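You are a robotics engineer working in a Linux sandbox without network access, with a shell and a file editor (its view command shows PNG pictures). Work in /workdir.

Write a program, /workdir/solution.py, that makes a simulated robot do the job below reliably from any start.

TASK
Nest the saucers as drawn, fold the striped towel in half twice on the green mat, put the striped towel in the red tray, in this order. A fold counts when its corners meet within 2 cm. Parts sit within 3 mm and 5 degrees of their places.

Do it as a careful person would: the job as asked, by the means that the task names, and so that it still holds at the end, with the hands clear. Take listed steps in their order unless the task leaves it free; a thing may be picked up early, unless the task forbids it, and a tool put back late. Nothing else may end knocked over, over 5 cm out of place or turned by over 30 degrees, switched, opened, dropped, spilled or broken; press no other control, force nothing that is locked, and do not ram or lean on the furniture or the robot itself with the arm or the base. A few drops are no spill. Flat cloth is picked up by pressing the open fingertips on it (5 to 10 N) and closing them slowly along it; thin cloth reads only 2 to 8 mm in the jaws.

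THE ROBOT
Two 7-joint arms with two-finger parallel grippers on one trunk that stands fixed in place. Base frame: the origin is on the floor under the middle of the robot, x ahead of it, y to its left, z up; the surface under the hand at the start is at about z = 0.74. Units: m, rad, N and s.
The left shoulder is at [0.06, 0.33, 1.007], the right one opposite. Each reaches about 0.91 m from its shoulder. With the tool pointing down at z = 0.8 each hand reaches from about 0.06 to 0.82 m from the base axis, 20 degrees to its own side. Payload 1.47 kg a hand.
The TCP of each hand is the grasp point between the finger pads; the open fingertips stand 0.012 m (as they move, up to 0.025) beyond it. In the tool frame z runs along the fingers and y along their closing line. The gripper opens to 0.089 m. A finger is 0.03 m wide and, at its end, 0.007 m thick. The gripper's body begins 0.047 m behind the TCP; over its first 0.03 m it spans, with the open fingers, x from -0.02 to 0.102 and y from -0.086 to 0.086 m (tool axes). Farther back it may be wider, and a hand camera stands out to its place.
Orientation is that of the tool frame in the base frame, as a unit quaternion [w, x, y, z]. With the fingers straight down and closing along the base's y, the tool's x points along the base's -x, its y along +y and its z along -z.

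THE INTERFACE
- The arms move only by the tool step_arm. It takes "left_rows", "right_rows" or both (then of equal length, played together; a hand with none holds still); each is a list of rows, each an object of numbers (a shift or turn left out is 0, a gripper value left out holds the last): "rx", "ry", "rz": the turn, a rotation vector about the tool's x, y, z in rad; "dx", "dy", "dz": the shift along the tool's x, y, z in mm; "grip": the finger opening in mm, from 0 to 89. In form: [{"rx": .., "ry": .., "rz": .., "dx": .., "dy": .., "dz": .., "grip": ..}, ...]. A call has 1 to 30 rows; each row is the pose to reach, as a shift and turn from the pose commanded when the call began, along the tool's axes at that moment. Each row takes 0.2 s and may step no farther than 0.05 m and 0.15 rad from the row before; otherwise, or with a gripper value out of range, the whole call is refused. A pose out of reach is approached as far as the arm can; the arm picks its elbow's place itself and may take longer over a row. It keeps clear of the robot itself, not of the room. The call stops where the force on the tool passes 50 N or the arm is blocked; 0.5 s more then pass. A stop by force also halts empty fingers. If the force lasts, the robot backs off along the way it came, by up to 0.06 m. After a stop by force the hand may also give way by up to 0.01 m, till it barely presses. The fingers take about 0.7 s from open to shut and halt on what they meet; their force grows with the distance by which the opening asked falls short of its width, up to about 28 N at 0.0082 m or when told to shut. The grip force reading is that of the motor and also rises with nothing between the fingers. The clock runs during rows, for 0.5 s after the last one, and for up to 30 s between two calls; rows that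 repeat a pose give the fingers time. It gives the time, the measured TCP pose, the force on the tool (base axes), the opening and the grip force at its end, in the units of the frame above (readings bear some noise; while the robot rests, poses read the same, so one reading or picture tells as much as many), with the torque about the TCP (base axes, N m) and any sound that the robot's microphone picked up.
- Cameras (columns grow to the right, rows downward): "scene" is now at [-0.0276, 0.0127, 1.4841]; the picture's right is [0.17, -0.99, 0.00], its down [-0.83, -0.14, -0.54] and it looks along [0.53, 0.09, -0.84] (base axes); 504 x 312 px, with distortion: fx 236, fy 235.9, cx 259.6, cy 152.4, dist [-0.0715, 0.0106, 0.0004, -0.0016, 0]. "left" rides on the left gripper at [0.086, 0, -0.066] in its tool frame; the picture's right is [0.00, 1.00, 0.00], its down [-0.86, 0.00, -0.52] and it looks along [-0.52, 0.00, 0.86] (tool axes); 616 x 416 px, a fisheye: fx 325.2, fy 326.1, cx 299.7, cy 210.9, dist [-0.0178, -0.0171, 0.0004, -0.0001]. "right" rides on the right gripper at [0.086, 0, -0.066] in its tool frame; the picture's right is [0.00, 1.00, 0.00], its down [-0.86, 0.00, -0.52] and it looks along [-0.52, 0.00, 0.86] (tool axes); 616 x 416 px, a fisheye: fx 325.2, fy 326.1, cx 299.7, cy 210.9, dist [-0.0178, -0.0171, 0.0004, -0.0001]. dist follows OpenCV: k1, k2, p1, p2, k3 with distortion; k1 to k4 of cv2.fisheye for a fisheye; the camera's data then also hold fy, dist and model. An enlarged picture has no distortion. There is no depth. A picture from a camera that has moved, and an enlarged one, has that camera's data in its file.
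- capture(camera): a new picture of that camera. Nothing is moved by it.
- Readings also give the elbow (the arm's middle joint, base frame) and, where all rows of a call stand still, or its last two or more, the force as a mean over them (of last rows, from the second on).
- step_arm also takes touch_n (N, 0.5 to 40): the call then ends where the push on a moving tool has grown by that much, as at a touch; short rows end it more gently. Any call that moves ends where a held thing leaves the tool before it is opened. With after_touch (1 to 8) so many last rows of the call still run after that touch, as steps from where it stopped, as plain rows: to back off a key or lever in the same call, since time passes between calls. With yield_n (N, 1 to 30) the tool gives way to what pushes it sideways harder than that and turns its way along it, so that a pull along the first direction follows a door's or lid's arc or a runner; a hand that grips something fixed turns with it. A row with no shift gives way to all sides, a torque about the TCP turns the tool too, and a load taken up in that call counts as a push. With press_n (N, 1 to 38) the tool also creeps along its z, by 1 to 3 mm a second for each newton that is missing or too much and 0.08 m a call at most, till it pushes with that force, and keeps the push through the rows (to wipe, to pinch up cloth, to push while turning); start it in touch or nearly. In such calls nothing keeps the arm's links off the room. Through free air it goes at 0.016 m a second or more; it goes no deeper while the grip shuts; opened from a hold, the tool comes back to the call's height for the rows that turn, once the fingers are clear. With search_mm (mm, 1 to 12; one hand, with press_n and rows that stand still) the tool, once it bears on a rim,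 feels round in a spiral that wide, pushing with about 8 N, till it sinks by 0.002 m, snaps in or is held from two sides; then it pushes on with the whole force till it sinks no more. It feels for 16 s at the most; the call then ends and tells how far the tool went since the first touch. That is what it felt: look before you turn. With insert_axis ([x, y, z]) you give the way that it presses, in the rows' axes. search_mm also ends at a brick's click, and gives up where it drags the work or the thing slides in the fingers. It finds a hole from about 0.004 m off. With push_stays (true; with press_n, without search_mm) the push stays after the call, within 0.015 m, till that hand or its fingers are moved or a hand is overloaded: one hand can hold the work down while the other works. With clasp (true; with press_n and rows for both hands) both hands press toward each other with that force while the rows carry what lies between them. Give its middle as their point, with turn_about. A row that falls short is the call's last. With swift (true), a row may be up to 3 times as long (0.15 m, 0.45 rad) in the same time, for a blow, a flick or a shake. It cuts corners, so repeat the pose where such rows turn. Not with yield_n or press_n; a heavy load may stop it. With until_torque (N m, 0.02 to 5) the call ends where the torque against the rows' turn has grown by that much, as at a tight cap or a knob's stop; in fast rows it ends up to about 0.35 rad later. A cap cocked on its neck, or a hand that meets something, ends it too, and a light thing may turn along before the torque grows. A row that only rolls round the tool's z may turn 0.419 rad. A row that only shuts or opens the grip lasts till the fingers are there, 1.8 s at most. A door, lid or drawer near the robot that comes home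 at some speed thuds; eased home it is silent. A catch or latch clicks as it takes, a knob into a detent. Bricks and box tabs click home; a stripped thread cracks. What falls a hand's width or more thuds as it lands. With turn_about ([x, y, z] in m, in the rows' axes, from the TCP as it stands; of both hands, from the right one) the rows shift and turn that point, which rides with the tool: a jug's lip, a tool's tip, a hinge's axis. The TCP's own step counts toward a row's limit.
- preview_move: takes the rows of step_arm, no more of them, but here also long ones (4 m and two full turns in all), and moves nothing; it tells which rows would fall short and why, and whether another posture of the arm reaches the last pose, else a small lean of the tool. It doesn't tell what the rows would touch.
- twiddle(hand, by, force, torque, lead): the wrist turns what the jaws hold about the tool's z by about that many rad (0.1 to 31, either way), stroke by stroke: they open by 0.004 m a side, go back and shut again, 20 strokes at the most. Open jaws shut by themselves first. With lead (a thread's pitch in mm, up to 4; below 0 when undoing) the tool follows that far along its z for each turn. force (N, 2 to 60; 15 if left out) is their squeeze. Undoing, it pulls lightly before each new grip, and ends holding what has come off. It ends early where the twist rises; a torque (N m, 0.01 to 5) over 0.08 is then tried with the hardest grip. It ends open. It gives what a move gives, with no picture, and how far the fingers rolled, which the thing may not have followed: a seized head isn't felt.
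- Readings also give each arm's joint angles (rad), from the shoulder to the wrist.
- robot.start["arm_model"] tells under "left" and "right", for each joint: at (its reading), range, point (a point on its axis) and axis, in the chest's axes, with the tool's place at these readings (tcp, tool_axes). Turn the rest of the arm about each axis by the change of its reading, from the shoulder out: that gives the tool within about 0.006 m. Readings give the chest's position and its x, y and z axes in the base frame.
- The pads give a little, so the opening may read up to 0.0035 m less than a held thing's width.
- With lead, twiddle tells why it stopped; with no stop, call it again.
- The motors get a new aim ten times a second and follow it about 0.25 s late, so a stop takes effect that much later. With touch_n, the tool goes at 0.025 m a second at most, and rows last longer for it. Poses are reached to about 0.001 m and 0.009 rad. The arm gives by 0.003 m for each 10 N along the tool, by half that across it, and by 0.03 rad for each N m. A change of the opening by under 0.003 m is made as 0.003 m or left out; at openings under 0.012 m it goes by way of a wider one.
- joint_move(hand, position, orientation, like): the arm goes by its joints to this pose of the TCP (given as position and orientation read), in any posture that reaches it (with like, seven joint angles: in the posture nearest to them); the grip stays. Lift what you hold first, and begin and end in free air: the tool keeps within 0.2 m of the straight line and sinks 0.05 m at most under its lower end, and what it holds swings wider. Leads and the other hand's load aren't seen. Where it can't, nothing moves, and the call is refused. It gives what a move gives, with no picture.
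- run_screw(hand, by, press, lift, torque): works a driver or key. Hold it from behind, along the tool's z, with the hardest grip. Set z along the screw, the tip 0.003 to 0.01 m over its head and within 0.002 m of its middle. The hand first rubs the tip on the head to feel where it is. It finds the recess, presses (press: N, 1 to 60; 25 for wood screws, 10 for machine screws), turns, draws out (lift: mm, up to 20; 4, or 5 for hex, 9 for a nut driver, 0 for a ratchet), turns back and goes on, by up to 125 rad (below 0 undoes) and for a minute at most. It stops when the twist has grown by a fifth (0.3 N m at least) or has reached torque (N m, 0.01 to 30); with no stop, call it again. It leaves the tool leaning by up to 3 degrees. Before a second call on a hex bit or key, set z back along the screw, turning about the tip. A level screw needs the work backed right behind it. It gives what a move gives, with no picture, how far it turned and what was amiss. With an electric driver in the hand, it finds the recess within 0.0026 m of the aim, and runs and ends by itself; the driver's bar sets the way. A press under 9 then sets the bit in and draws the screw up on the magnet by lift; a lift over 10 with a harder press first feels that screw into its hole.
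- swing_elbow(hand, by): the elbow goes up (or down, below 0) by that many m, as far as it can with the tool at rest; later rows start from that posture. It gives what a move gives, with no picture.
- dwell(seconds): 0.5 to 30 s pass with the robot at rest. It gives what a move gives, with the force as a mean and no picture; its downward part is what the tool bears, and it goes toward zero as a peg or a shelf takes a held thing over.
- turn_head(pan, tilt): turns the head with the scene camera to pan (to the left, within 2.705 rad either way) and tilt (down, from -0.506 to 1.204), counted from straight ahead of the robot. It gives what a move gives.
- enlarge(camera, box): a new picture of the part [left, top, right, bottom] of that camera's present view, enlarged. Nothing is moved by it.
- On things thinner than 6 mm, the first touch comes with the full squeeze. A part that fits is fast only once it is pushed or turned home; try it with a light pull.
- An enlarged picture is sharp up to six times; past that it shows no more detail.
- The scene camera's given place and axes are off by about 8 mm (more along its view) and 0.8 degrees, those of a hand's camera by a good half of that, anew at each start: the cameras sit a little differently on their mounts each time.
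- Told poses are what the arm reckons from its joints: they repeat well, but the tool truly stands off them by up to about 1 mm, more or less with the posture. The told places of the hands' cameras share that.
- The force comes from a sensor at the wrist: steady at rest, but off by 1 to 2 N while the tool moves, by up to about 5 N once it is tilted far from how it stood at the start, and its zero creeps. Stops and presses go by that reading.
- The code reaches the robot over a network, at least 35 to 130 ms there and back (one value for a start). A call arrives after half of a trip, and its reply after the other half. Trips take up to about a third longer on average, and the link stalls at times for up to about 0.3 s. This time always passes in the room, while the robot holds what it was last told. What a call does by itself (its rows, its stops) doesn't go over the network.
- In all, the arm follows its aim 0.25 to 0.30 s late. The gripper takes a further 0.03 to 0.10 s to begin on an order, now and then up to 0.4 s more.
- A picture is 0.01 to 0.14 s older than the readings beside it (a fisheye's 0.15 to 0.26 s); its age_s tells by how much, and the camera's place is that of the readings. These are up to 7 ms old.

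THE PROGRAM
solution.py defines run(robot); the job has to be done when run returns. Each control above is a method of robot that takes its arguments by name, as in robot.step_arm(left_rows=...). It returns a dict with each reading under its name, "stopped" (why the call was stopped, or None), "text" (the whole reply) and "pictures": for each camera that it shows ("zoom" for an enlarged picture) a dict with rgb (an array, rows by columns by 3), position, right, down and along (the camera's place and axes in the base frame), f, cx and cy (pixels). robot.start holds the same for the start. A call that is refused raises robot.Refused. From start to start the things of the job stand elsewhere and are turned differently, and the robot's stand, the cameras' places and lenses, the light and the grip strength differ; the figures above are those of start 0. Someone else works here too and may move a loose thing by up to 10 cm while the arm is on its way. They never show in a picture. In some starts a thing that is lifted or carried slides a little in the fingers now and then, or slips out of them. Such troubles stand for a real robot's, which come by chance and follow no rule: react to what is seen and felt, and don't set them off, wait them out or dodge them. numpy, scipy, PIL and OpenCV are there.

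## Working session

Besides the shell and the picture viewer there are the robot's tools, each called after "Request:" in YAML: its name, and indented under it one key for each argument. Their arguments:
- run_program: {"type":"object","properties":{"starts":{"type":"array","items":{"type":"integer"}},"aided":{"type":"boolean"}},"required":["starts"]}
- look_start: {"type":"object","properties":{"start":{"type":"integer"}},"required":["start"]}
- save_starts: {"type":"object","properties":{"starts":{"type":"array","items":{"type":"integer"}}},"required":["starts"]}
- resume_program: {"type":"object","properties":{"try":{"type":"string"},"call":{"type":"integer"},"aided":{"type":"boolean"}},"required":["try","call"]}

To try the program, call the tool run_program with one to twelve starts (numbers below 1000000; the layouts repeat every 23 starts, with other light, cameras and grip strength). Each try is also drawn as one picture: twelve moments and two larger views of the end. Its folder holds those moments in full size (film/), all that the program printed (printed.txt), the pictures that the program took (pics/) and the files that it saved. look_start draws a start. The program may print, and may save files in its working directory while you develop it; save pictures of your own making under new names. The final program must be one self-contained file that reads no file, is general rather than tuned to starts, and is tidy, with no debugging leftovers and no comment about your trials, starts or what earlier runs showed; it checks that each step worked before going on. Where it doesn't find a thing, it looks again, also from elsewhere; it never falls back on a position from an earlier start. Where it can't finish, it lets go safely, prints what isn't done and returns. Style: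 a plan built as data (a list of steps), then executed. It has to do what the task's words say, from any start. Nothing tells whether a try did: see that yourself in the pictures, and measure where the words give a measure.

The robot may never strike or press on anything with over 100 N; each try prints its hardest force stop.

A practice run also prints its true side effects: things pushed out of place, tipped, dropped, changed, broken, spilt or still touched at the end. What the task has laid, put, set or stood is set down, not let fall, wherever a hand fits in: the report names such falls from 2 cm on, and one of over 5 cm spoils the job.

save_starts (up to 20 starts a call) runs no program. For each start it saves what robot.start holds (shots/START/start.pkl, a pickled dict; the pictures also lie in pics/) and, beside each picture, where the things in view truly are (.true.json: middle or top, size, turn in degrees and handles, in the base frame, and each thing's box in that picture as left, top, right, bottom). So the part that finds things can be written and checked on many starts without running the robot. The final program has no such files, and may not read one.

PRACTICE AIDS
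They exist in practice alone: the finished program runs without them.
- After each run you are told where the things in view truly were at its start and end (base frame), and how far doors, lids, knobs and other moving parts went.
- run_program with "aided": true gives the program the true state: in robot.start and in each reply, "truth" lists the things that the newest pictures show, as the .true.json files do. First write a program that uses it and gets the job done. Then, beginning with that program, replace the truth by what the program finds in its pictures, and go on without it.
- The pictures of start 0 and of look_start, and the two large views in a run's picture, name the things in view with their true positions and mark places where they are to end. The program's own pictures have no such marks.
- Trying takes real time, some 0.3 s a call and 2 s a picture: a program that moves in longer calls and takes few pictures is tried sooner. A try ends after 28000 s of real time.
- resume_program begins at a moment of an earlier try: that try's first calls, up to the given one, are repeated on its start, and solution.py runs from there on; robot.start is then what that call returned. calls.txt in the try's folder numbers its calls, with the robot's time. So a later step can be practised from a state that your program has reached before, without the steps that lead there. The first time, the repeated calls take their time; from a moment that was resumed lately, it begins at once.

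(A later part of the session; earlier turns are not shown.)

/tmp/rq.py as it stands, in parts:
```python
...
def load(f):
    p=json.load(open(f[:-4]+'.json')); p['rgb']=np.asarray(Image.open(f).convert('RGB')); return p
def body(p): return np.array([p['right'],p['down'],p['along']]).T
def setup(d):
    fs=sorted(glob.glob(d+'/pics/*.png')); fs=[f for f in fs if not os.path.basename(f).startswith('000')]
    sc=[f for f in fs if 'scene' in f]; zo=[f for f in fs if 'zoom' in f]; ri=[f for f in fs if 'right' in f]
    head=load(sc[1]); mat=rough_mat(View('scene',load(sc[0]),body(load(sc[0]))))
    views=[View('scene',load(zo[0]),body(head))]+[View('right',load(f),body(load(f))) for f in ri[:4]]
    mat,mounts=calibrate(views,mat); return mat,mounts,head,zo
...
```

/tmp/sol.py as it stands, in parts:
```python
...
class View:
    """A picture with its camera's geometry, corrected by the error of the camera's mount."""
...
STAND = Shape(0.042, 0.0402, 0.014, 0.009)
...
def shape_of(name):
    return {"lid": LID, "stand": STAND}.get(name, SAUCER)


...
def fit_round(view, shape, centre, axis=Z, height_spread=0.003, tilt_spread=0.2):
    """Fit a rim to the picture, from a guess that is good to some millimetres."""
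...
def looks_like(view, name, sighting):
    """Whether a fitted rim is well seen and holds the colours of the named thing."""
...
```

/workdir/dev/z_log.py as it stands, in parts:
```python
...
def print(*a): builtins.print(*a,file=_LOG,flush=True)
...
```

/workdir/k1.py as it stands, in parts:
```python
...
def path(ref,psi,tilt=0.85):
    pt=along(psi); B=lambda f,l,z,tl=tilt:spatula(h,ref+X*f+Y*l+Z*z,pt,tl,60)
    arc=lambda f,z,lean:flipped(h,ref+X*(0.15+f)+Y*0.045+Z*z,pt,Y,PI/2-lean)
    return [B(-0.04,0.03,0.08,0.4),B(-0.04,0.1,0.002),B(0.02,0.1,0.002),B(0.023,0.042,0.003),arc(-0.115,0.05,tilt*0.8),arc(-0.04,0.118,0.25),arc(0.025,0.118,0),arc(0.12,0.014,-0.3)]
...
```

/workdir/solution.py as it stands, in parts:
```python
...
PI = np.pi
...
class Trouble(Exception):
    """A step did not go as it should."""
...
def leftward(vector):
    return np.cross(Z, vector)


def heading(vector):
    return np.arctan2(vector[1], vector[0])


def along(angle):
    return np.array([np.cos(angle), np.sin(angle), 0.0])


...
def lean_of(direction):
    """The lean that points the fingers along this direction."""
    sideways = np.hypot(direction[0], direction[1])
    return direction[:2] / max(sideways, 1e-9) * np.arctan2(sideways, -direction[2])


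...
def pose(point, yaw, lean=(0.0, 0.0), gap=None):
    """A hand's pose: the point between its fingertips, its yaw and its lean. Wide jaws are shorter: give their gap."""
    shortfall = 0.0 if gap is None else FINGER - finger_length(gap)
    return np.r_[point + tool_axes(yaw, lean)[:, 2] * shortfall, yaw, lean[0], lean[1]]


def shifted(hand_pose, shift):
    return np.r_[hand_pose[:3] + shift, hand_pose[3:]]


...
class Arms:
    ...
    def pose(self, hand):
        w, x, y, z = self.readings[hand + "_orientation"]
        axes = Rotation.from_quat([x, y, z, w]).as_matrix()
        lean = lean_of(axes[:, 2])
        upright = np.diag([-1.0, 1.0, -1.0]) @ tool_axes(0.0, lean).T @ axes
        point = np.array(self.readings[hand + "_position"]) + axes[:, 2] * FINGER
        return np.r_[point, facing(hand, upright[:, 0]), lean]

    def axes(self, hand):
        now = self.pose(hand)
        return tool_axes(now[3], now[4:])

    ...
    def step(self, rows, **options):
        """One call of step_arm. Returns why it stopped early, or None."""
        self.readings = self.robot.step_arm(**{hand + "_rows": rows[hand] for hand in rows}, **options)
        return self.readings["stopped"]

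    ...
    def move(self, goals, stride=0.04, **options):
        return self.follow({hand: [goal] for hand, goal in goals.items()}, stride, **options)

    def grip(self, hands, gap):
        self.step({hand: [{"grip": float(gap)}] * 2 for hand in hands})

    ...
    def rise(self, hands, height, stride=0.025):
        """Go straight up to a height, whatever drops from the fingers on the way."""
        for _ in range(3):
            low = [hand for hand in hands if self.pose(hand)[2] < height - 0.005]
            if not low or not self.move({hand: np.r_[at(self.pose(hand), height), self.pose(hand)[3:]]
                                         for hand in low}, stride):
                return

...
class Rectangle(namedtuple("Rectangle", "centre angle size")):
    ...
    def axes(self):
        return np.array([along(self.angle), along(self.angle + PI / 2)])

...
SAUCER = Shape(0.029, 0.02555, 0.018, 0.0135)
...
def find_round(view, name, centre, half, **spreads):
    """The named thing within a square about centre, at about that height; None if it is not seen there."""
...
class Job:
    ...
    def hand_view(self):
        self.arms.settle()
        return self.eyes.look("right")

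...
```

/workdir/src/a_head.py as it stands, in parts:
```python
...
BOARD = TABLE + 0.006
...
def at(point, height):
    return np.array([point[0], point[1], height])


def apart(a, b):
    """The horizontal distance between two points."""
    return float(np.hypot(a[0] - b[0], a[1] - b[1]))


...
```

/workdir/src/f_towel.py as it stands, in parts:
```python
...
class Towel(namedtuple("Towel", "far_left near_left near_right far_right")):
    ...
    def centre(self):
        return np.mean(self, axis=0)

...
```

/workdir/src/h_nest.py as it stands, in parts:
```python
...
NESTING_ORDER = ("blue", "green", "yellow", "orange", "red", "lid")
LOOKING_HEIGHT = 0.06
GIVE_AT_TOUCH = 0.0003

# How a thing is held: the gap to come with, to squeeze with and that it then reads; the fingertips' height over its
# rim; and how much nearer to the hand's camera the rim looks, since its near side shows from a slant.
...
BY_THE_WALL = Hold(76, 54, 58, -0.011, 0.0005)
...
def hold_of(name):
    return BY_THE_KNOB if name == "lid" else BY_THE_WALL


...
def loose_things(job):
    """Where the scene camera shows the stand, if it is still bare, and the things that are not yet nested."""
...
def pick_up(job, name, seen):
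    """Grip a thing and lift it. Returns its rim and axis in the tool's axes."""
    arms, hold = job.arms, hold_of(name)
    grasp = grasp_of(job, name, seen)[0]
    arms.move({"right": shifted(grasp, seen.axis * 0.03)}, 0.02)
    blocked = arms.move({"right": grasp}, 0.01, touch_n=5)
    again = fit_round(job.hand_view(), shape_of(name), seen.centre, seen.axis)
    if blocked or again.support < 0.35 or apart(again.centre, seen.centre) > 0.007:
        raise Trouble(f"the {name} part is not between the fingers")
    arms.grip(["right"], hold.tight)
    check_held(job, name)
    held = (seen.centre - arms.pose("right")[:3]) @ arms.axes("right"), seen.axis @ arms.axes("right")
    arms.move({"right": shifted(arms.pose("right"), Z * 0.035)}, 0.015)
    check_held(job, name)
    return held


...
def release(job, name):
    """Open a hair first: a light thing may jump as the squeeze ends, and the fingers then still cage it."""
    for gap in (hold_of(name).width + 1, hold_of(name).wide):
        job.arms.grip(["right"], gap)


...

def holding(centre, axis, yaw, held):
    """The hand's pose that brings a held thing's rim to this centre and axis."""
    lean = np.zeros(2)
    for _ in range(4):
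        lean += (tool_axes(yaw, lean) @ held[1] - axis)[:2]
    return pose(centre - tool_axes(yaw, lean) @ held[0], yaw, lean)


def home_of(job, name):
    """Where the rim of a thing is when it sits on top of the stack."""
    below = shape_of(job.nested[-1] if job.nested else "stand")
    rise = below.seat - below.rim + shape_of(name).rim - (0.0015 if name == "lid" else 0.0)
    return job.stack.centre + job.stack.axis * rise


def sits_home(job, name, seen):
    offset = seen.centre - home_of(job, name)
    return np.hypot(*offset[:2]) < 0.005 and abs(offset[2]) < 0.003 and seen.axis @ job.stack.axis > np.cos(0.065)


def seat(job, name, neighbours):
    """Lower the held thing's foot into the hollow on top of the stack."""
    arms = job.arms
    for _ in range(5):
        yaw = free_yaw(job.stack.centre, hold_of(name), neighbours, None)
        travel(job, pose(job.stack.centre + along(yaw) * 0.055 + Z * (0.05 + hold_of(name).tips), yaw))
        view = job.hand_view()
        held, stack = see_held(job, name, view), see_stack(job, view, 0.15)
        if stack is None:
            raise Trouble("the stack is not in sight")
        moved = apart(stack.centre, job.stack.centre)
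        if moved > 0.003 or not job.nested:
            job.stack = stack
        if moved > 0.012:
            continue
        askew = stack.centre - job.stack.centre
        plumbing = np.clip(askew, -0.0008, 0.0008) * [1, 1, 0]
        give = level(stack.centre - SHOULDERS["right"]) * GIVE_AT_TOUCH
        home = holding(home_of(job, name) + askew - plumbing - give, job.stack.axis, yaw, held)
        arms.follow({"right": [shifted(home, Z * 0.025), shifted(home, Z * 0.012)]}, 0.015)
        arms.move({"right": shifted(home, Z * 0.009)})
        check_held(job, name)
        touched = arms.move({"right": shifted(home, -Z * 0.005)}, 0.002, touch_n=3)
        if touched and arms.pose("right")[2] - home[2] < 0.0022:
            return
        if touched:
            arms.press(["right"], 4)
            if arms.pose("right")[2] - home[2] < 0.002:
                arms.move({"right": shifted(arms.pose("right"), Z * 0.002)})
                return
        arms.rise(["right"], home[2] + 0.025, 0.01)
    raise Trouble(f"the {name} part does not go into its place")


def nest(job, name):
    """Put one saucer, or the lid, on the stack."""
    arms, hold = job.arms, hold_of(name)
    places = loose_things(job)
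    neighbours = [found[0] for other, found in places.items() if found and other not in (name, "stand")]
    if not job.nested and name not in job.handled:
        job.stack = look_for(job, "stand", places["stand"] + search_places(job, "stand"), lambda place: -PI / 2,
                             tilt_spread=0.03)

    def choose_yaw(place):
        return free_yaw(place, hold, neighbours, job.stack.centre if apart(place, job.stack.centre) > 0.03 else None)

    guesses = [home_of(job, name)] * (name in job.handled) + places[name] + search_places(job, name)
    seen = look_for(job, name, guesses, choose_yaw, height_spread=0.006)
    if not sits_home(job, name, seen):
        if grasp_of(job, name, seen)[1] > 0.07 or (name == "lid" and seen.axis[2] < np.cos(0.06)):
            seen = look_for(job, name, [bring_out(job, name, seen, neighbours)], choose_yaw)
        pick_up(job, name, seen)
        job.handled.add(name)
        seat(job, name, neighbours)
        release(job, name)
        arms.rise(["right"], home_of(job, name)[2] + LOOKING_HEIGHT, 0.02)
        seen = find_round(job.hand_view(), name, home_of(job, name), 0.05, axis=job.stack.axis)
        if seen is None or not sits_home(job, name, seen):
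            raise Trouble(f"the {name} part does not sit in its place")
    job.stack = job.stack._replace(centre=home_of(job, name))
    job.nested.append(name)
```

View /workdir/runs/204_start1030/film.png

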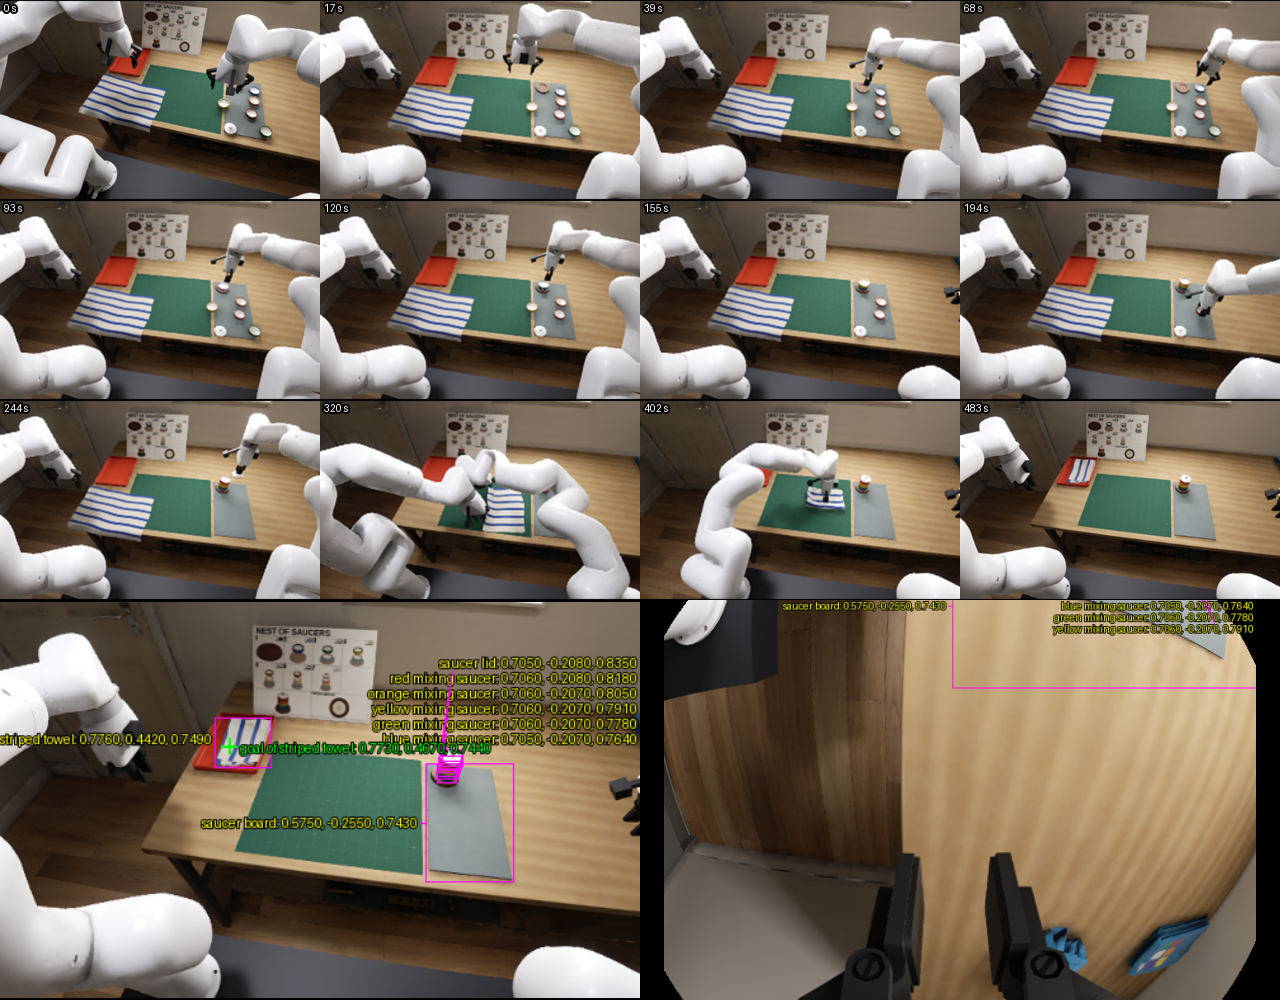

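```bash
cd /workdir; cat > /tmp/ax.py <<'E'
import sys
sys.path.insert(0,'/tmp')
from rq import *
from multiprocessing import Pool
ST={1012:(.605,-.257),1013:(.555,-.257),1014:(.605,-.207),1015:(.605,-.207),1016:(.555,-.407),1017:(.555,-.357),1018:(.555,-.257),1019:(.605,-.307),1020:(.655,-.307),1021:(.605,-.407),1022:(.605,-.257),1030:(.705,-.207)}
def go(d):
    out=[d]
    mat,mounts,head,zo=setup(d); c=np.array(ST[int(d[-4:])])
    for f in sorted(glob.glob(d+'/pics/*right.png'))[5:]:
        v=View('right',load(f),body(load(f)),mounts['right'])
        if apart(v.position,c)>0.16: continue
        s=fit_round(v,STAND,at(c,BOARD+0.014),Z,height_spread=0.001,tilt_spread=0.01)
        line=f"{os.path.basename(f)[:3]} cam {np.round((v.position-at(c,0))*1000).astype(int)} stand {np.round((s.centre-at(c,BOARD+.014))*1000,1)} {s.support:.2f}"
        for k in range(5,-1,-1):
            n=NESTING_ORDER[k]; z=BOARD+0.009+0.0135*k+(0.018 if k<5 else 0.0115)
            t=fit_round(v,shape_of(n),at(c,z),Z,height_spread=0.002,tilt_spread=0.03)
            if looks_like(v,n,t) and abs(t.centre[2]-z)<0.004:
                line+=f" | {n} {np.round((t.centre-at(c,z))*1000,1)} {t.support:.2f} rel {np.round((t.centre-s.centre)[:2]*1000,1)}"; break
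        out.append(line)
    return '\n'.join(out)
if __name__=='__main__':
    with Pool(4) as p:
        for o in p.map(go,sys.argv[1:]): print(o)
E
nproc; time OMP_NUM_THREADS=1 python3 /tmp/ax.py runs/204_start1020 runs/204_start1022 runs/203_start1017 runs/203_start1015
```

```text
2
runs/204_start1020
030 cam [ -6  89 911] stand [ 0.8 -0.1  0.4] 0.94
051 cam [ -4  89 914] stand [ 0.7 -0.3  0.6] 0.94
066 cam [  3  31 892] stand [0.4 0.  0.5] 1.00
076 cam [  4  87 926] stand [ 0.5 -0.5 -0. ] 0.62 | blue [ 0.3 -0.4  1.3] 0.97 rel [-0.2  0.1]
083 cam [-25  63 917] stand [ 0.6 -0.2  0.7] 0.74 | blue [ 0.  -0.6  1. ] 1.00 rel [-0.5 -0.4]
097 cam [  3  31 905] stand [ 0.  -0.1  0. ] 0.85 | blue [-0.1 -1.1  0.6] 1.00 rel [-0.2 -0.9]
107 cam [  4  86 941] stand [-0.1 -0.4 -0.3] 0.64 | green [-0.2  0.5  1.3] 0.94 rel [-0.1  0.9]
124 cam [  3  31 918] stand [-0.2 -0.2 -0.6] 0.65 | green [-0.2 -0.3  0.7] 1.00 rel [-0. -0.]
134 cam [  5  87 954] stand [ 0.  -0.5  0.2] 0.46 | yellow [ 1.   0.1 -0.4] 0.96 rel [0.9 0.5]
141 cam [-38 -63 918] stand [0. 0. 0.] 0.00
145 cam [-36 -63 843] stand [0. 0. 0.] 0.00
151 cam [  3  31 933] stand [-0.1 -0.2 -0.3] 0.60 | yellow [ 0.8  0.2 -0.8] 1.00 rel [0.9 0.4]
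160 cam [  3  86 967] stand [ 0.  -0.5  0. ] 0.49 | orange [ 0.1  2.9 -0.3] 0.96 rel [0.1 3.4]
175 cam [  2  31 947] stand [-0.2 -0.4 -0.5] 0.58 | orange [-0.1  2.7 -0.6] 1.00 rel [0.1 3.1]
184 cam [  4  90 980] stand [-0.2 -0.5  0. ] 0.54 | red [-0.3  1.9  0.4] 0.93 rel [-0.1  2.4]
214 cam [  3  31 978] stand [-0.  -0.3 -0.5] 0.51 | red [-0.2  1.5  0.3] 1.00 rel [-0.2  1.8]
223 cam [  1  85 990] stand [-0.1 -0.6 -0.5] 0.53 | lid [-0.1  2.9  0.9] 1.00 rel [0.  3.5]
runs/204_start1022
031 cam [-14  92 908] stand [ 1.2 -0.   0. ] 0.92
046 cam [ -2  33 888] stand [ 1.2 -0.   0. ] 1.00
056 cam [ -2  90 922] stand [ 1.1 -0.2 -0.6] 0.61 | blue [ 1.3 -0.1  0.6] 0.96 rel [0.2 0.1]
074 cam [ -3  31 902] stand [ 0.9 -0.2  0. ] 0.92 | blue [ 1.1 -1.   0.3] 1.00 rel [ 0.3 -0.8]
083 cam [ -1  89 935] stand [ 3.4 -0.3 -0.4] 0.67 | green [2.9 0.8 1.2] 0.94 rel [-0.6  1.1]
102 cam [ -2  33 914] stand [ 3.6 -0.  -0.7] 0.64 | green [3.1 0.  0.5] 1.00 rel [-0.5  0. ]
111 cam [  0  88 950] stand [3.3 0.2 0.4] 0.50 | yellow [ 2.5  0.5 -1.2] 0.94 rel [-0.8  0.2]
130 cam [ -2  33 928] stand [ 3.7  0.  -1.1] 0.68 | yellow [ 2.9  0.1 -0.9] 1.00 rel [-0.7  0.1]
139 cam [  0  88 962] stand [3.7 0.4 0.4] 0.54 | orange [ 2.7  1.  -0.7] 0.94 rel [-1.   0.6]
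145 cam [-147   -1  913] stand [ 4.5 -0.   0.1] 0.58
149 cam [-145   -1  840] stand [-4.3 -0.2 -0.2] 0.26
155 cam [ -2  32 942] stand [3.8 0.  0.2] 0.57 | orange [ 3.   0.5 -0.9] 1.00 rel [-0.8  0.5]
164 cam [ -1  88 976] stand [ 3.3  0.  -0. ] 0.54 | red [ 1.7 -0.4  0.4] 0.93 rel [-1.6 -0.4]
194 cam [ -2  32 973] stand [ 3.8  0.2 -0.4] 0.53 | red [ 2.2 -0.9 -0. ] 1.00 rel [-1.6 -1.1]
203 cam [ -2  90 983] stand [ 3.6  0.2 -0.2] 0.51 | lid [1.4 2.8 1. ] 1.00 rel [-2.2  2.7]
runs/203_start1017
030 cam [ -2  89 907] stand [2.1 0.  0.3] 0.90
045 cam [  4  32 887] stand [ 1.9  1.1 -0.2] 1.00
055 cam [  4  86 921] stand [2.  0.1 0.4] 0.69 | blue [1.1 1.7 0.9] 0.97 rel [-0.8  1.6]
090 cam [  5  32 900] stand [2.  0.5 0.2] 0.89 | blue [1.2 1.3 0.5] 1.00 rel [-0.8  0.8]
100 cam [  5  87 935] stand [ 2.   0.1 -0.1] 0.68 | green [2.  1.2 1.4] 0.93 rel [-0.   1.1]
119 cam [  5  33 914] stand [ 1.8  0.3 -0.6] 0.65 | green [1.9 0.4 0.8] 1.00 rel [0.  0.1]
128 cam [  5  87 947] stand [2.  0.  0.4] 0.53 | yellow [ 2.2  1.2 -0.7] 0.96 rel [0.2 1.1]
145 cam [  5  31 927] stand [ 2.1 -0.1 -0.4] 0.56 | yellow [ 2.3  1.  -0.6] 1.00 rel [0.2 1.1]
154 cam [  6  86 962] stand [ 1.7 -0.2 -0.1] 0.51 | orange [ 2.2  1.3 -0.8] 0.96 rel [0.4 1.5]
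170 cam [  5  33 939] stand [ 2.   0.1 -0.3] 0.53 | orange [ 2.5  1.4 -0.6] 1.00 rel [0.5 1.3]
179 cam [  6  87 975] stand [ 2.   0.2 -0.3] 0.51 | red [2.5 2.  0.4] 0.94 rel [0.4 1.8]
189 cam [-155   36  856] stand [0. 0. 0.] 0.00
195 cam [  5  32 972] stand [ 1.9  0.  -0.4] 0.49 | red [2.4 1.3 0.2] 1.00 rel [0.5 1.3]
203 cam [  4  84 986] stand [ 1.9 -0.  -0.4] 0.56 | lid [1.4 2.8 0.9] 1.00 rel [-0.5  2.8]
runs/203_start1015
032 cam [ -3  88 915] stand [-0.1  1.3 -0.1] 0.97
046 cam [  6  32 895] stand [0.1 1.5 0.1] 1.00
056 cam [  6  88 929] stand [0.1 1.4 1. ] 0.67 | blue [0.1 1.5 0.8] 0.97 rel [-0.1  0.1]
075 cam [  6  34 908] stand [-0.   1.5 -0.2] 0.90 | blue [0.1 1.  0.1] 1.00 rel [ 0.1 -0.5]
085 cam [  6  87 942] stand [-0.2  1.1  0.1] 0.67 | green [-1.1  1.2  1. ] 0.96 rel [-0.9  0. ]
092 cam [-117   50  919] stand [ 0.4  1.7 -0. ] 0.22
096 cam [-115   49  843] stand [0. 0. 0.] 0.00
102 cam [-57  50 920] stand [ 0.4  1.1 -0.8] 0.50 | green [-1.   0.5 -0. ] 1.00 rel [-1.4 -0.7]
113 cam [  9  88 955] stand [-0.3  1.3 -0.9] 0.69 | green [-1.1  1.3  1. ] 0.96 rel [-0.7  0.1]
117 cam [-111   49  919] stand [ 0.5  1.5 -0.4] 0.58 | green [-3.2  2.3  1. ] 0.78 rel [-3.7  0.8]
121 cam [-138    5  888] stand [0.9 1.3 0.5] 0.72 | green [-3.2  0.4  0.9] 0.75 rel [-4.1 -0.9]
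127 cam [  5  33 922] stand [-0.1  1.6 -0.5] 0.61 | green [-0.9  0.7  0.5] 1.00 rel [-0.9 -0.9]
136 cam [  6  90 956] stand [-1.1  1.3  0.4] 0.54 | yellow [-2.   1.8 -0. ] 0.94 rel [-0.9  0.5]
153 cam [  5  34 934] stand [-0.9  1.6 -0.9] 0.71 | yellow [-1.8  1.5 -0.2] 1.00 rel [-0.9 -0. ]
162 cam [  6  89 969] stand [-1.1  1.5  0.3] 0.51 | orange [-2.2  2.1 -0.4] 0.94 rel [-1.1  0.6]
178 cam [  7  32 948] stand [-1.   1.5  0.6] 0.50 | orange [-2.1  2.  -0.5] 1.00 rel [-1.2  0.5]
187 cam [  7  89 983] stand [-1.   1.   0.1] 0.54 | red [-0.8  1.4  0.4] 0.94 rel [0.2 0.4]
202 cam [  6  33 979] stand [-1.   1.4 -0.7] 0.53 | red [-0.8  1.2 -0.1] 1.00 rel [ 0.2 -0.2]
211 cam [  2  85 993] stand [-1.3  1.2 -0. ] 0.56 | lid [-1.6  2.8  1.1] 1.00 rel [-0.3  1.6]
real	0m8.165s
user	0m13.042s
sys	0m0.488s
```

```bash
cd /workdir; stat -c '%y %n' runs/20[34]_*/film.png | cut -c12-19,36-; cp src/h_nest.py dev/h_nest_v3.py
python3 - <<'E'
p='src/h_nest.py'; s=open(p).read()
def rep(a,b):
    global s
    assert s.count(a)==1,a
    s=s.replace(a,b)
rep("GIVE_AT_TOUCH = 0.0003\n","GIVE_AT_TOUCH = 0.0003\nOFF_THE_AXIS = 0.002\n")
rep('''def holding(centre, axis, yaw, held):''','''def follow_stand(job, view):
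    """The stand may slide as things are set on it: take the stack's axis from its rim again."""
    rim = job.stack.centre - job.stack.axis * SAUCER.seat * len(job.nested)
    seen = fit_round(view, STAND, rim, job.stack.axis, height_spread=0.001, tilt_spread=0.01)
    if seen.support > 0.4:
        job.stack = job.stack._replace(centre=job.stack.centre + (seen.centre - rim) * [1, 1, 0])


def holding(centre, axis, yaw, held):''')
rep('''    """Lower the held thing's foot into the hollow on top of the stack."""''',
'''    """Lower the held thing's foot into the hollow on top of the stack. Returns its rim as seen in the tool's axes."""''')
rep('''            continue
        askew =''','''            continue
        follow_stand(job, view)
        askew =''')
rep('''home[2] < 0.0022:
            return
''','''home[2] < 0.0022:
            return held[0]
''')
rep('''Z * 0.002)})
                return
''','''Z * 0.002)})
                return held[0]
''')
rep('''def nest(job, name):''','''def see_seated(job, name):
    """Rise from the stack and check that the thing sits on it. Returns how far it is off the stack's axis."""
    job.arms.rise(["right"], home_of(job, name)[2] + LOOKING_HEIGHT, 0.02)
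    view = job.hand_view()
    follow_stand(job, view)
    seen = find_round(view, name, home_of(job, name), 0.05, axis=job.stack.axis)
    if seen is None or not sits_home(job, name, seen):
        raise Trouble(f"the {name} part does not sit in its place")
    return (seen.centre - home_of(job, name)) * [1, 1, 0]


def straighten(job, name, offset, jaws_middle):
    """Close the jaws gently round the two top saucers, which pushes both along the offset onto the stack's axis."""
    arms = job.arms
    yaw = (heading(offset) - PI / 2 + 0.5) % PI - PI - 0.5
    arms.move({"right": pose(home_of(job, name) + Z * LOOKING_HEIGHT, yaw)})
    follow_stand(job, job.hand_view())
    rim = home_of(job, name) - leftward(along(yaw)) * jaws_middle
    around = pose(rim - job.stack.axis * (SAUCER.seat + 0.007), yaw, lean_of(-job.stack.axis), BY_THE_WALL.width)
    arms.move({"right": shifted(around, job.stack.axis * 0.03)}, 0.02)
    if not arms.move({"right": around}, 0.01, touch_n=4):
        arms.step({"right": [{"grip": BY_THE_WALL.width + 0.5 + 3.1 * steps} for steps in (4, 3, 2, 1, 0, 0)]})
        arms.grip(["right"], BY_THE_WALL.wide)


def nest(job, name):''')
rep('''        seat(job, name, neighbours)
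        release(job, name)
        arms.rise(["right"], home_of(job, name)[2] + LOOKING_HEIGHT, 0.02)
        seen = find_round(job.hand_view(), name, home_of(job, name), 0.05, axis=job.stack.axis)
        if seen is None or not sits_home(job, name, seen):
            raise Trouble(f"the {name} part does not sit in its place")
''','''        held_rim = seat(job, name, neighbours)
        release(job, name)
        offset = see_seated(job, name)
        for _ in range(2):
            if name in NESTING_ORDER[1:-1] and np.linalg.norm(offset) > OFF_THE_AXIS:
                straighten(job, name, offset, held_rim[1])
                offset = see_seated(job, name)
''')
rep('''    arms, hold = job.arms, hold_of(name)
    places = loose_things(job)''','''    hold = hold_of(name)
    places = loose_things(job)''')
open(p,'w').write(s)
E
cat src/*.py > dev/clean_v4.py
cat > /tmp/t4.py <<'E'

PLAN = PLAN[:5]
_holding = holding
def holding(centre, axis, yaw, held):
    k = len(JOB.nested) if JOB else 0
    if centre[2] > 0.78:
        centre = centre + {1: X * 0.0015 + Y * 0.001, 2: X * 0.0015 + Y * 0.002, 3: -Y * 0.003}.get(k, 0)
    return _holding(centre, axis, yaw, held)
JOB = None
_ss = see_seated
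def see_seated(job, name):
    global JOB
    JOB = job
    o = _ss(job, name); print(name, np.round(o * 1000, 1), np.round(job.stack.centre * 1000, 1)); return o
E
cat dev/clean_v4.py /tmp/t4.py > solution.py; python3 -m py_compile solution.py; python3 -m pyflakes dev/clean_v4.py 2>/dev/null; awk 'length>120' dev/clean_v4.py
```

```text
00:00:00 runs/203_start1012/film.png
00:00:00 runs/203_start1013/film.png
00:00:00 runs/203_start1014/film.png
00:00:00 runs/203_start1015/film.png
00:00:00 runs/203_start1016/film.png
00:00:00 runs/203_start1017/film.png
00:00:00 runs/204_start1018/film.png
00:00:00 runs/204_start1019/film.png
00:00:00 runs/204_start1020/film.png
00:00:00 runs/204_start1021/film.png
00:00:00 runs/204_start1022/film.png
00:00:00 runs/204_start1030/film.png
```

Request:
run_program:
  starts: [1017,1030]

```text
start 1017: the program ran to its end; ended at 222 s after 163 calls; force stops 0; side effects: none; picture: runs/205_start1017/film.png
truly, at the start (base frame, m): blue mixing saucer middle [0.244, -0.486, 0.755], turned -126.0 degrees; green mixing saucer middle [0.446, -0.399, 0.755], turned -91.0 degrees; yellow mixing saucer middle [0.409, -0.213, 0.749], turned 50.0 degrees; orange mixing saucer middle [0.533, -0.465, 0.755], turned -19.0 degrees; red mixing saucer middle [0.362, -0.432, 0.755], turned -54.0 degrees; saucer lid middle [0.31, -0.323, 0.76], turned -115.0 degrees; striped towel middle [0.332, 0.236, 0.74], its own corners [[0.539, 0.38, 0.745], [0.272, 0.475, 0.714], [0.173, 0.095, 0.673], [0.4, -0.01, 0.744]], 97% lying open; green mat top [0.425, -0.05, 0.74], turned -90.0 degrees; linen tray top [0.625, 0.325, 0.744], turned -90.0 degrees; saucer stand middle [0.555, -0.357, 0.753], turned -90.0 degrees;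 saucer board middle [0.425, -0.405, 0.743], turned -90.0 degrees; red tray middle [0.625, 0.325, 0.752], turned -90.0 degrees
truly, at the end (base frame, m): blue mixing saucer middle [0.556, -0.357, 0.764], turned 1.0 degrees; green mixing saucer middle [0.556, -0.358, 0.778], turned 100.0 degrees; yellow mixing saucer middle [0.555, -0.358, 0.791], turned 50.0 degrees; orange mixing saucer middle [0.555, -0.359, 0.805], turned -59.0 degrees; red mixing saucer middle [0.362, -0.432, 0.755], turned -54.0 degrees; saucer lid middle [0.31, -0.323, 0.76], turned -115.0 degrees; striped towel middle [0.332, 0.236, 0.74], its own corners [[0.539, 0.38, 0.745], [0.272, 0.475, 0.714], [0.173, 0.095, 0.673], [0.4, -0.01, 0.744]], 97% lying open; green mat top [0.425, -0.05, 0.74], turned -90.0 degrees; linen tray top [0.625, 0.325, 0.744], turned -90.0 degrees; saucer stand middle [0.555, -0.357, 0.753], turned -90.0 degrees; saucer board middle [0.425, -0.405, 0.743], turned -90.0 degrees; red tray middle [0.625, 0.325, 0.752], turned -90.0 degrees
blue [-0.6  0.1  0. ] [ 557.4 -357.2  759.9]
green [1.  1.1 0. ] [ 556.9 -357.4  772.9]
yellow [ 0.9  1.8 -0. ] [ 557.  -356.9  786.4]
yellow [ 0.1  1.5 -0. ] [ 556.2 -357.3  786.4]
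nest the orange part: the orange part is not between the fingers
orange [-0.1 -2.  -0. ] [ 557.4 -357.1  799.9]
Done.

start 1030: the program ran to its end; ended at 197 s after 145 calls; force stops 0; side effects: none; picture: runs/205_start1030/film.png
truly, at the start (base frame, m): blue mixing saucer middle [0.681, -0.308, 0.755], turned -4.0 degrees; green mixing saucer middle [0.431, -0.349, 0.755], turned -90.0 degrees; yellow mixing saucer middle [0.552, -0.143, 0.753], turned 69.0 degrees; orange mixing saucer middle [0.608, -0.303, 0.755], turned -90.0 degrees; red mixing saucer middle [0.521, -0.284, 0.755], turned -11.0 degrees; saucer lid middle [0.41, -0.181, 0.76], turned -141.0 degrees; striped towel middle [0.456, 0.402, 0.738], its own corners [[0.626, 0.605, 0.741], [0.329, 0.624, 0.723], [0.325, 0.209, 0.691], [0.587, 0.184, 0.744]], 95% lying open; green mat top [0.575, 0.1, 0.74], turned -90.0 degrees; linen tray top [0.775, 0.475, 0.744], turned -90.0 degrees; saucer board middle [0.575, -0.255, 0.743], turned -90.0 degrees; saucer stand middle [0.705, -0.207, 0.753], turned -90.0 degrees
truly, at the end (base frame, m): blue mixing saucer middle [0.706, -0.207, 0.764], turned 133.0 degrees; green mixing saucer middle [0.706, -0.207, 0.778], turned -90.0 degrees; yellow mixing saucer middle [0.706, -0.206, 0.791], turned 70.0 degrees; orange mixing saucer middle [0.706, -0.206, 0.805], turned -136.0 degrees; red mixing saucer middle [0.521, -0.284, 0.755], turned -11.0 degrees; saucer lid middle [0.41, -0.181, 0.76], turned -141.0 degrees; striped towel middle [0.456, 0.402, 0.738], its own corners [[0.626, 0.605, 0.741], [0.329, 0.624, 0.723], [0.325, 0.209, 0.691], [0.587, 0.184, 0.744]], 95% lying open; green mat top [0.575, 0.1,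 0.74], turned -90.0 degrees; linen tray top [0.775, 0.475, 0.744], turned -90.0 degrees; saucer stand middle [0.705, -0.207, 0.753], turned -90.0 degrees; saucer board middle [0.575, -0.255, 0.743], turned -90.0 degrees
blue [0.3 0.3 0. ] [ 705.1 -207.6  762.8]
green [0.8 1.1 0. ] [ 705.  -207.8  775.8]
yellow [ 1.7  1.8 -0. ] [ 705.1 -207.5  789.3]
yellow [ 1.1 -0.  -0. ] [ 705.2 -207.5  789.3]
orange [ 0.1 -2.7 -0. ] [ 705.1 -207.8  802.8]
orange [-2.7  0.9 -0. ] [ 708.1 -207.3  802.8]
orange [ 0.1  0.6 -0. ] [ 704.9 -208.   802.8]
Done.
```

```bash
cd /workdir; cp dev/clean_v3.py solution.py
```

```text
(no output)
```

```bash
cd /workdir; cat src/*.py > solution.py; cmp solution.py dev/clean_v4.py && python3 -m py_compile solution.py && echo ok
```

```text
ok
```

Request:
run_program:
  starts: [1043,1023,1024,1025,1026]

```text
start 1043: the program ran to its end; ended at 465 s after 292 calls; force stops 0; side effects: none; picture: runs/206_start1043/film.png
truly, at the start (base frame, m): blue mixing saucer middle [0.332, -0.445, 0.753], turned -29.0 degrees; green mixing saucer middle [0.563, -0.28, 0.755], turned -175.0 degrees; yellow mixing saucer middle [0.48, -0.24, 0.753], turned 180.0 degrees; orange mixing saucer middle [0.581, -0.447, 0.755], turned -161.0 degrees; red mixing saucer middle [0.473, -0.377, 0.755], turned -176.0 degrees; saucer lid middle [0.331, -0.29, 0.759], turned -99.0 degrees; striped towel middle [0.434, 0.366, 0.733], its own corners [[0.618, 0.511, 0.692], [0.325, 0.506, 0.637], [0.269, 0.19, 0.717], [0.556, 0.15, 0.744]], 85% lying open; green mat top [0.525, 0.0, 0.74], turned -90.0 degrees; linen tray top [0.725, 0.375, 0.744], turned -90.0 degrees; saucer board middle [0.525, -0.355, 0.743], turned -90.0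 degrees; saucer stand middle [0.655, -0.307, 0.753], turned -90.0 degrees
truly, at the end (base frame, m): blue mixing saucer middle [0.655, -0.308, 0.764], turned 82.0 degrees; green mixing saucer middle [0.654, -0.309, 0.778], turned 145.0 degrees; yellow mixing saucer middle [0.654, -0.308, 0.791], turned 180.0 degrees; orange mixing saucer middle [0.655, -0.308, 0.805], turned -144.0 degrees; red mixing saucer middle [0.654, -0.308, 0.818], turned -176.0 degrees; saucer lid middle [0.653, -0.308, 0.835], turned -99.0 degrees; striped towel middle [0.712, 0.349, 0.749], its own corners [[0.615, 0.274, 0.745], [0.617, 0.281, 0.751], [0.615, 0.274, 0.749], [0.611, 0.276, 0.748]], 26% lying open; green mat top [0.525, 0.0, 0.74], turned -90.0 degrees; linen tray top [0.725, 0.375, 0.744], turned -90.0 degrees; saucer board middle [0.525, -0.355, 0.743], turned -90.0 degrees; saucer stand middle [0.655, -0.307, 0.753], turned -90.0 degrees; red tray middle [0.725, 0.375, 0.752], turned -90.0 degrees
Done.

start 1023: the program ran to its end; ended at 483 s after 301 calls; force stops 0; side effects: none; picture: runs/206_start1023/film.png
truly, at the start (base frame, m): blue mixing saucer middle [0.276, -0.332, 0.755], turned -94.0 degrees; green mixing saucer middle [0.455, -0.152, 0.755], turned -150.0 degrees; yellow mixing saucer middle [0.358, -0.188, 0.755], turned -46.0 degrees; orange mixing saucer middle [0.546, -0.342, 0.755], turned 48.0 degrees; red mixing saucer middle [0.369, -0.303, 0.755], turned -90.0 degrees; saucer lid middle [0.252, -0.2, 0.76], turned 147.0 degrees; striped towel middle [0.317, 0.437, 0.736], its own corners [[0.423, 0.619, 0.666], [0.179, 0.618, 0.678], [0.212, 0.207, 0.742], [0.505, 0.269, 0.744]], 92% lying open; green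 mat top [0.425, 0.1, 0.74], turned -90.0 degrees; linen tray top [0.625, 0.475, 0.744], turned -90.0 degrees; saucer stand middle [0.555, -0.207, 0.753], turned -90.0 degrees; saucer board middle [0.425, -0.255, 0.743], turned -90.0 degrees; red tray middle [0.625, 0.475, 0.752], turned -90.0 degrees
truly, at the end (base frame, m): blue mixing saucer middle [0.536, -0.274, 0.762], turned -5.0 degrees; green mixing saucer middle [0.553, -0.225, 0.772], turned -158.0 degrees; yellow mixing saucer middle [0.71, -0.172, 0.749], turned -109.0 degrees; orange mixing saucer middle [0.625, -0.203, 0.753], turned -106.0 degrees; red mixing saucer middle [0.61, -0.147, 0.752], turned 30.0 degrees; saucer lid middle [0.577, -0.092, 0.755], turned 4.0 degrees; striped towel middle [0.526, 0.004, 0.746], its own corners [[0.58, -0.078, 0.765], [0.602, -0.071, 0.776], [0.617, -0.076, 0.771], [0.57, -0.075, 0.752]], 27% lying open; green mat top [0.425, 0.1, 0.74], turned -90.0 degrees; linen tray top [0.625, 0.475, 0.744], turned -90.0 degrees; red tray middle [0.625, 0.475, 0.752], turned -90.0 degrees; saucer board middle [0.425, -0.257, 0.743], turned -91.0 degrees; saucer stand middle [0.554, -0.214, 0.753], turned -92.0 degrees
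spread the towel on the mat: the right hand does not get to [ 0.59 -0.09  0.77]
spread the towel on the mat: the towel does not lie smooth on the mat
spread the towel on the mat: the towel does not lie smooth on the mat
fold the towel again: the second fold does not lie right
fold the towel again: the towel does not lie folded once
fold the towel again: the towel does not lie folded once
Not done: fold the towel again; put the towel in the tray; even the towel's corners

start 1024: the program ran to its end; ended at 502 s after 349 calls; force stops 0; side effects: none; picture: runs/206_start1024/film.png
truly, at the start (base frame, m): blue mixing saucer middle [0.333, -0.539, 0.755], turned -45.0 degrees; green mixing saucer middle [0.508, -0.407, 0.755], turned -90.0 degrees; yellow mixing saucer middle [0.412, -0.339, 0.753], turned -173.0 degrees; orange mixing saucer middle [0.57, -0.517, 0.755], turned -19.0 degrees; red mixing saucer middle [0.473, -0.522, 0.755], turned -138.0 degrees; saucer lid middle [0.329, -0.356, 0.76], turned 109.0 degrees; striped towel middle [0.413, 0.191, 0.742], its own corners [[0.542, 0.421, 0.751], [0.246, 0.39, 0.741], [0.289, -0.03, 0.742], [0.586, 0.007, 0.744]], 100% lying open; green mat top [0.475, -0.1, 0.74], turned -90.0 degrees; linen tray top [0.675, 0.275, 0.744], turned -90.0 degrees; saucer board middle [0.475, -0.455, 0.743], turned -90.0 degrees; red tray middle [0.675, 0.275, 0.752], turned -90.0 degrees
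truly, at the end (base frame, m): blue mixing saucer middle [0.605, -0.405, 0.764], turned -37.0 degrees; green mixing saucer middle [0.605, -0.404, 0.778], turned -156.0 degrees; yellow mixing saucer middle [0.605, -0.403, 0.791], turned -141.0 degrees; orange mixing saucer middle [0.605, -0.404, 0.805], turned 133.0 degrees; red mixing saucer middle [0.604, -0.404, 0.818], turned -145.0 degrees; saucer lid middle [0.603, -0.404, 0.835], turned -160.0 degrees; striped towel middle [0.659, 0.248, 0.749], its own corners [[0.56, 0.174, 0.745], [0.561, 0.179, 0.75], [0.56, 0.174, 0.748], [0.56, 0.178, 0.746]], 26% lying open; green mat top [0.475, -0.1, 0.74], turned -90.0 degrees; linen tray top [0.675, 0.275, 0.744], turned -90.0 degrees; saucer board middle [0.475, -0.455, 0.743], turned -90.0 degrees; saucer stand middle [0.605, -0.404, 0.753], turned -82.0 degrees; red tray middle [0.675, 0.275, 0.752], turned -90.0 degrees
nest the green part: the green part is not in the fingers
nest the green part: the green part is not between the fingers
nest the green part: the green part is not between the fingers
nest the yellow part: the yellow part is not in the fingers
Done.

start 1025: the program ran to its end; ended at 477 s after 312 calls; force stops 0; side effects: none; picture: runs/206_start1025/film.png
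truly, at the start (base frame, m): blue mixing saucer middle [0.266, -0.488, 0.755], turned 103.0 degrees; green mixing saucer middle [0.461, -0.361, 0.755], turned -27.0 degrees; yellow mixing saucer middle [0.363, -0.389, 0.755], turned -36.0 degrees; orange mixing saucer middle [0.503, -0.523, 0.755], turned -64.0 degrees; red mixing saucer middle [0.362, -0.537, 0.755], turned 153.0 degrees; saucer lid middle [0.233, -0.381, 0.759], turned 87.0 degrees; striped towel middle [0.342, 0.168, 0.742], its own corners [[0.519, 0.355, 0.773], [0.231, 0.402, 0.741], [0.17, -0.015, 0.727], [0.462, -0.058, 0.744]], 100% lying open; green mat top [0.425, -0.1, 0.74], turned -90.0 degrees; linen tray top [0.625, 0.275, 0.744], turned -90.0 degrees
truly, at the end (base frame, m): blue mixing saucer middle [0.555, -0.407, 0.764], turned -132.0 degrees; green mixing saucer middle [0.555, -0.408, 0.778], turned -54.0 degrees; yellow mixing saucer middle [0.555, -0.407, 0.791], turned -35.0 degrees; orange mixing saucer middle [0.555, -0.407, 0.805], turned 84.0 degrees; red mixing saucer middle [0.555, -0.407, 0.818], turned 152.0 degrees; saucer lid middle [0.555, -0.407, 0.835], turned 88.0 degrees; striped towel middle [0.616, 0.244, 0.749], its own corners [[0.518, 0.173, 0.745], [0.516, 0.178, 0.749], [0.516, 0.173, 0.747], [0.516, 0.175, 0.746]], 26% lying open; green mat top [0.425, -0.1, 0.74], turned -90.0 degrees; linen tray top [0.625, 0.275, 0.744], turned -90.0 degrees; saucer board middle [0.425, -0.455, 0.743], turned -90.0 degrees; saucer stand middle [0.555, -0.407, 0.753], turned -90.0 degrees; red tray middle [0.625, 0.275, 0.752], turned -90.0 degrees
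spread the towel on the mat: the towel does not lie smooth on the mat
Done.

start 1026: the program ran to its end; ended at 515 s after 324 calls; force stops 0; side effects: none; picture: runs/206_start1026/film.png
truly, at the start (base frame, m): blue mixing saucer middle [0.241, -0.507, 0.755], turned -20.0 degrees; green mixing saucer middle [0.466, -0.334, 0.755], turned 5.0 degrees; yellow mixing saucer middle [0.369, -0.357, 0.755], turned -90.0 degrees; orange mixing saucer middle [0.516, -0.468, 0.755], turned -21.0 degrees; red mixing saucer middle [0.371, -0.465, 0.755], turned 71.0 degrees; saucer lid middle [0.236, -0.345, 0.76], turned -1.0 degrees; striped towel middle [0.331, 0.264, 0.74], its own corners [[0.491, 0.447, 0.783], [0.232, 0.467, 0.694], [0.171, 0.091, 0.7], [0.439, 0.033, 0.744]], 96% lying open; green mat top [0.425, -0.05, 0.74], turned -90.0 degrees; linen tray top [0.625, 0.325, 0.744], turned -90.0 degrees; saucer board middle [0.425, -0.405, 0.743], turned -90.0 degrees; saucer stand middle [0.555, -0.357, 0.753], turned -90.0 degrees; red tray middle [0.625, 0.325, 0.752], turned -90.0 degrees
truly, at the end (base frame, m): blue mixing saucer middle [0.555, -0.357, 0.764], turned 133.0 degrees; green mixing saucer middle [0.554, -0.357, 0.778], turned -37.0 degrees; yellow mixing saucer middle [0.553, -0.358, 0.791], turned -90.0 degrees; orange mixing saucer middle [0.554, -0.358, 0.805], turned 127.0 degrees; red mixing saucer middle [0.555, -0.358, 0.818], turned 72.0 degrees; saucer lid middle [0.554, -0.358, 0.835], turned -2.0 degrees; striped towel middle [0.613, 0.3, 0.749], its own corners [[0.522, 0.224, 0.745], [0.521, 0.229, 0.751], [0.516, 0.224, 0.749], [0.511, 0.226, 0.748]], 27% lying open; green mat top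 [0.425, -0.05, 0.74], turned -90.0 degrees; linen tray top [0.625, 0.325, 0.744], turned -90.0 degrees; saucer board middle [0.425, -0.405, 0.743], turned -90.0 degrees; saucer stand middle [0.556, -0.357, 0.753], turned -90.0 degrees; red tray middle [0.625, 0.325, 0.752], turned -90.0 degrees
Done.
```

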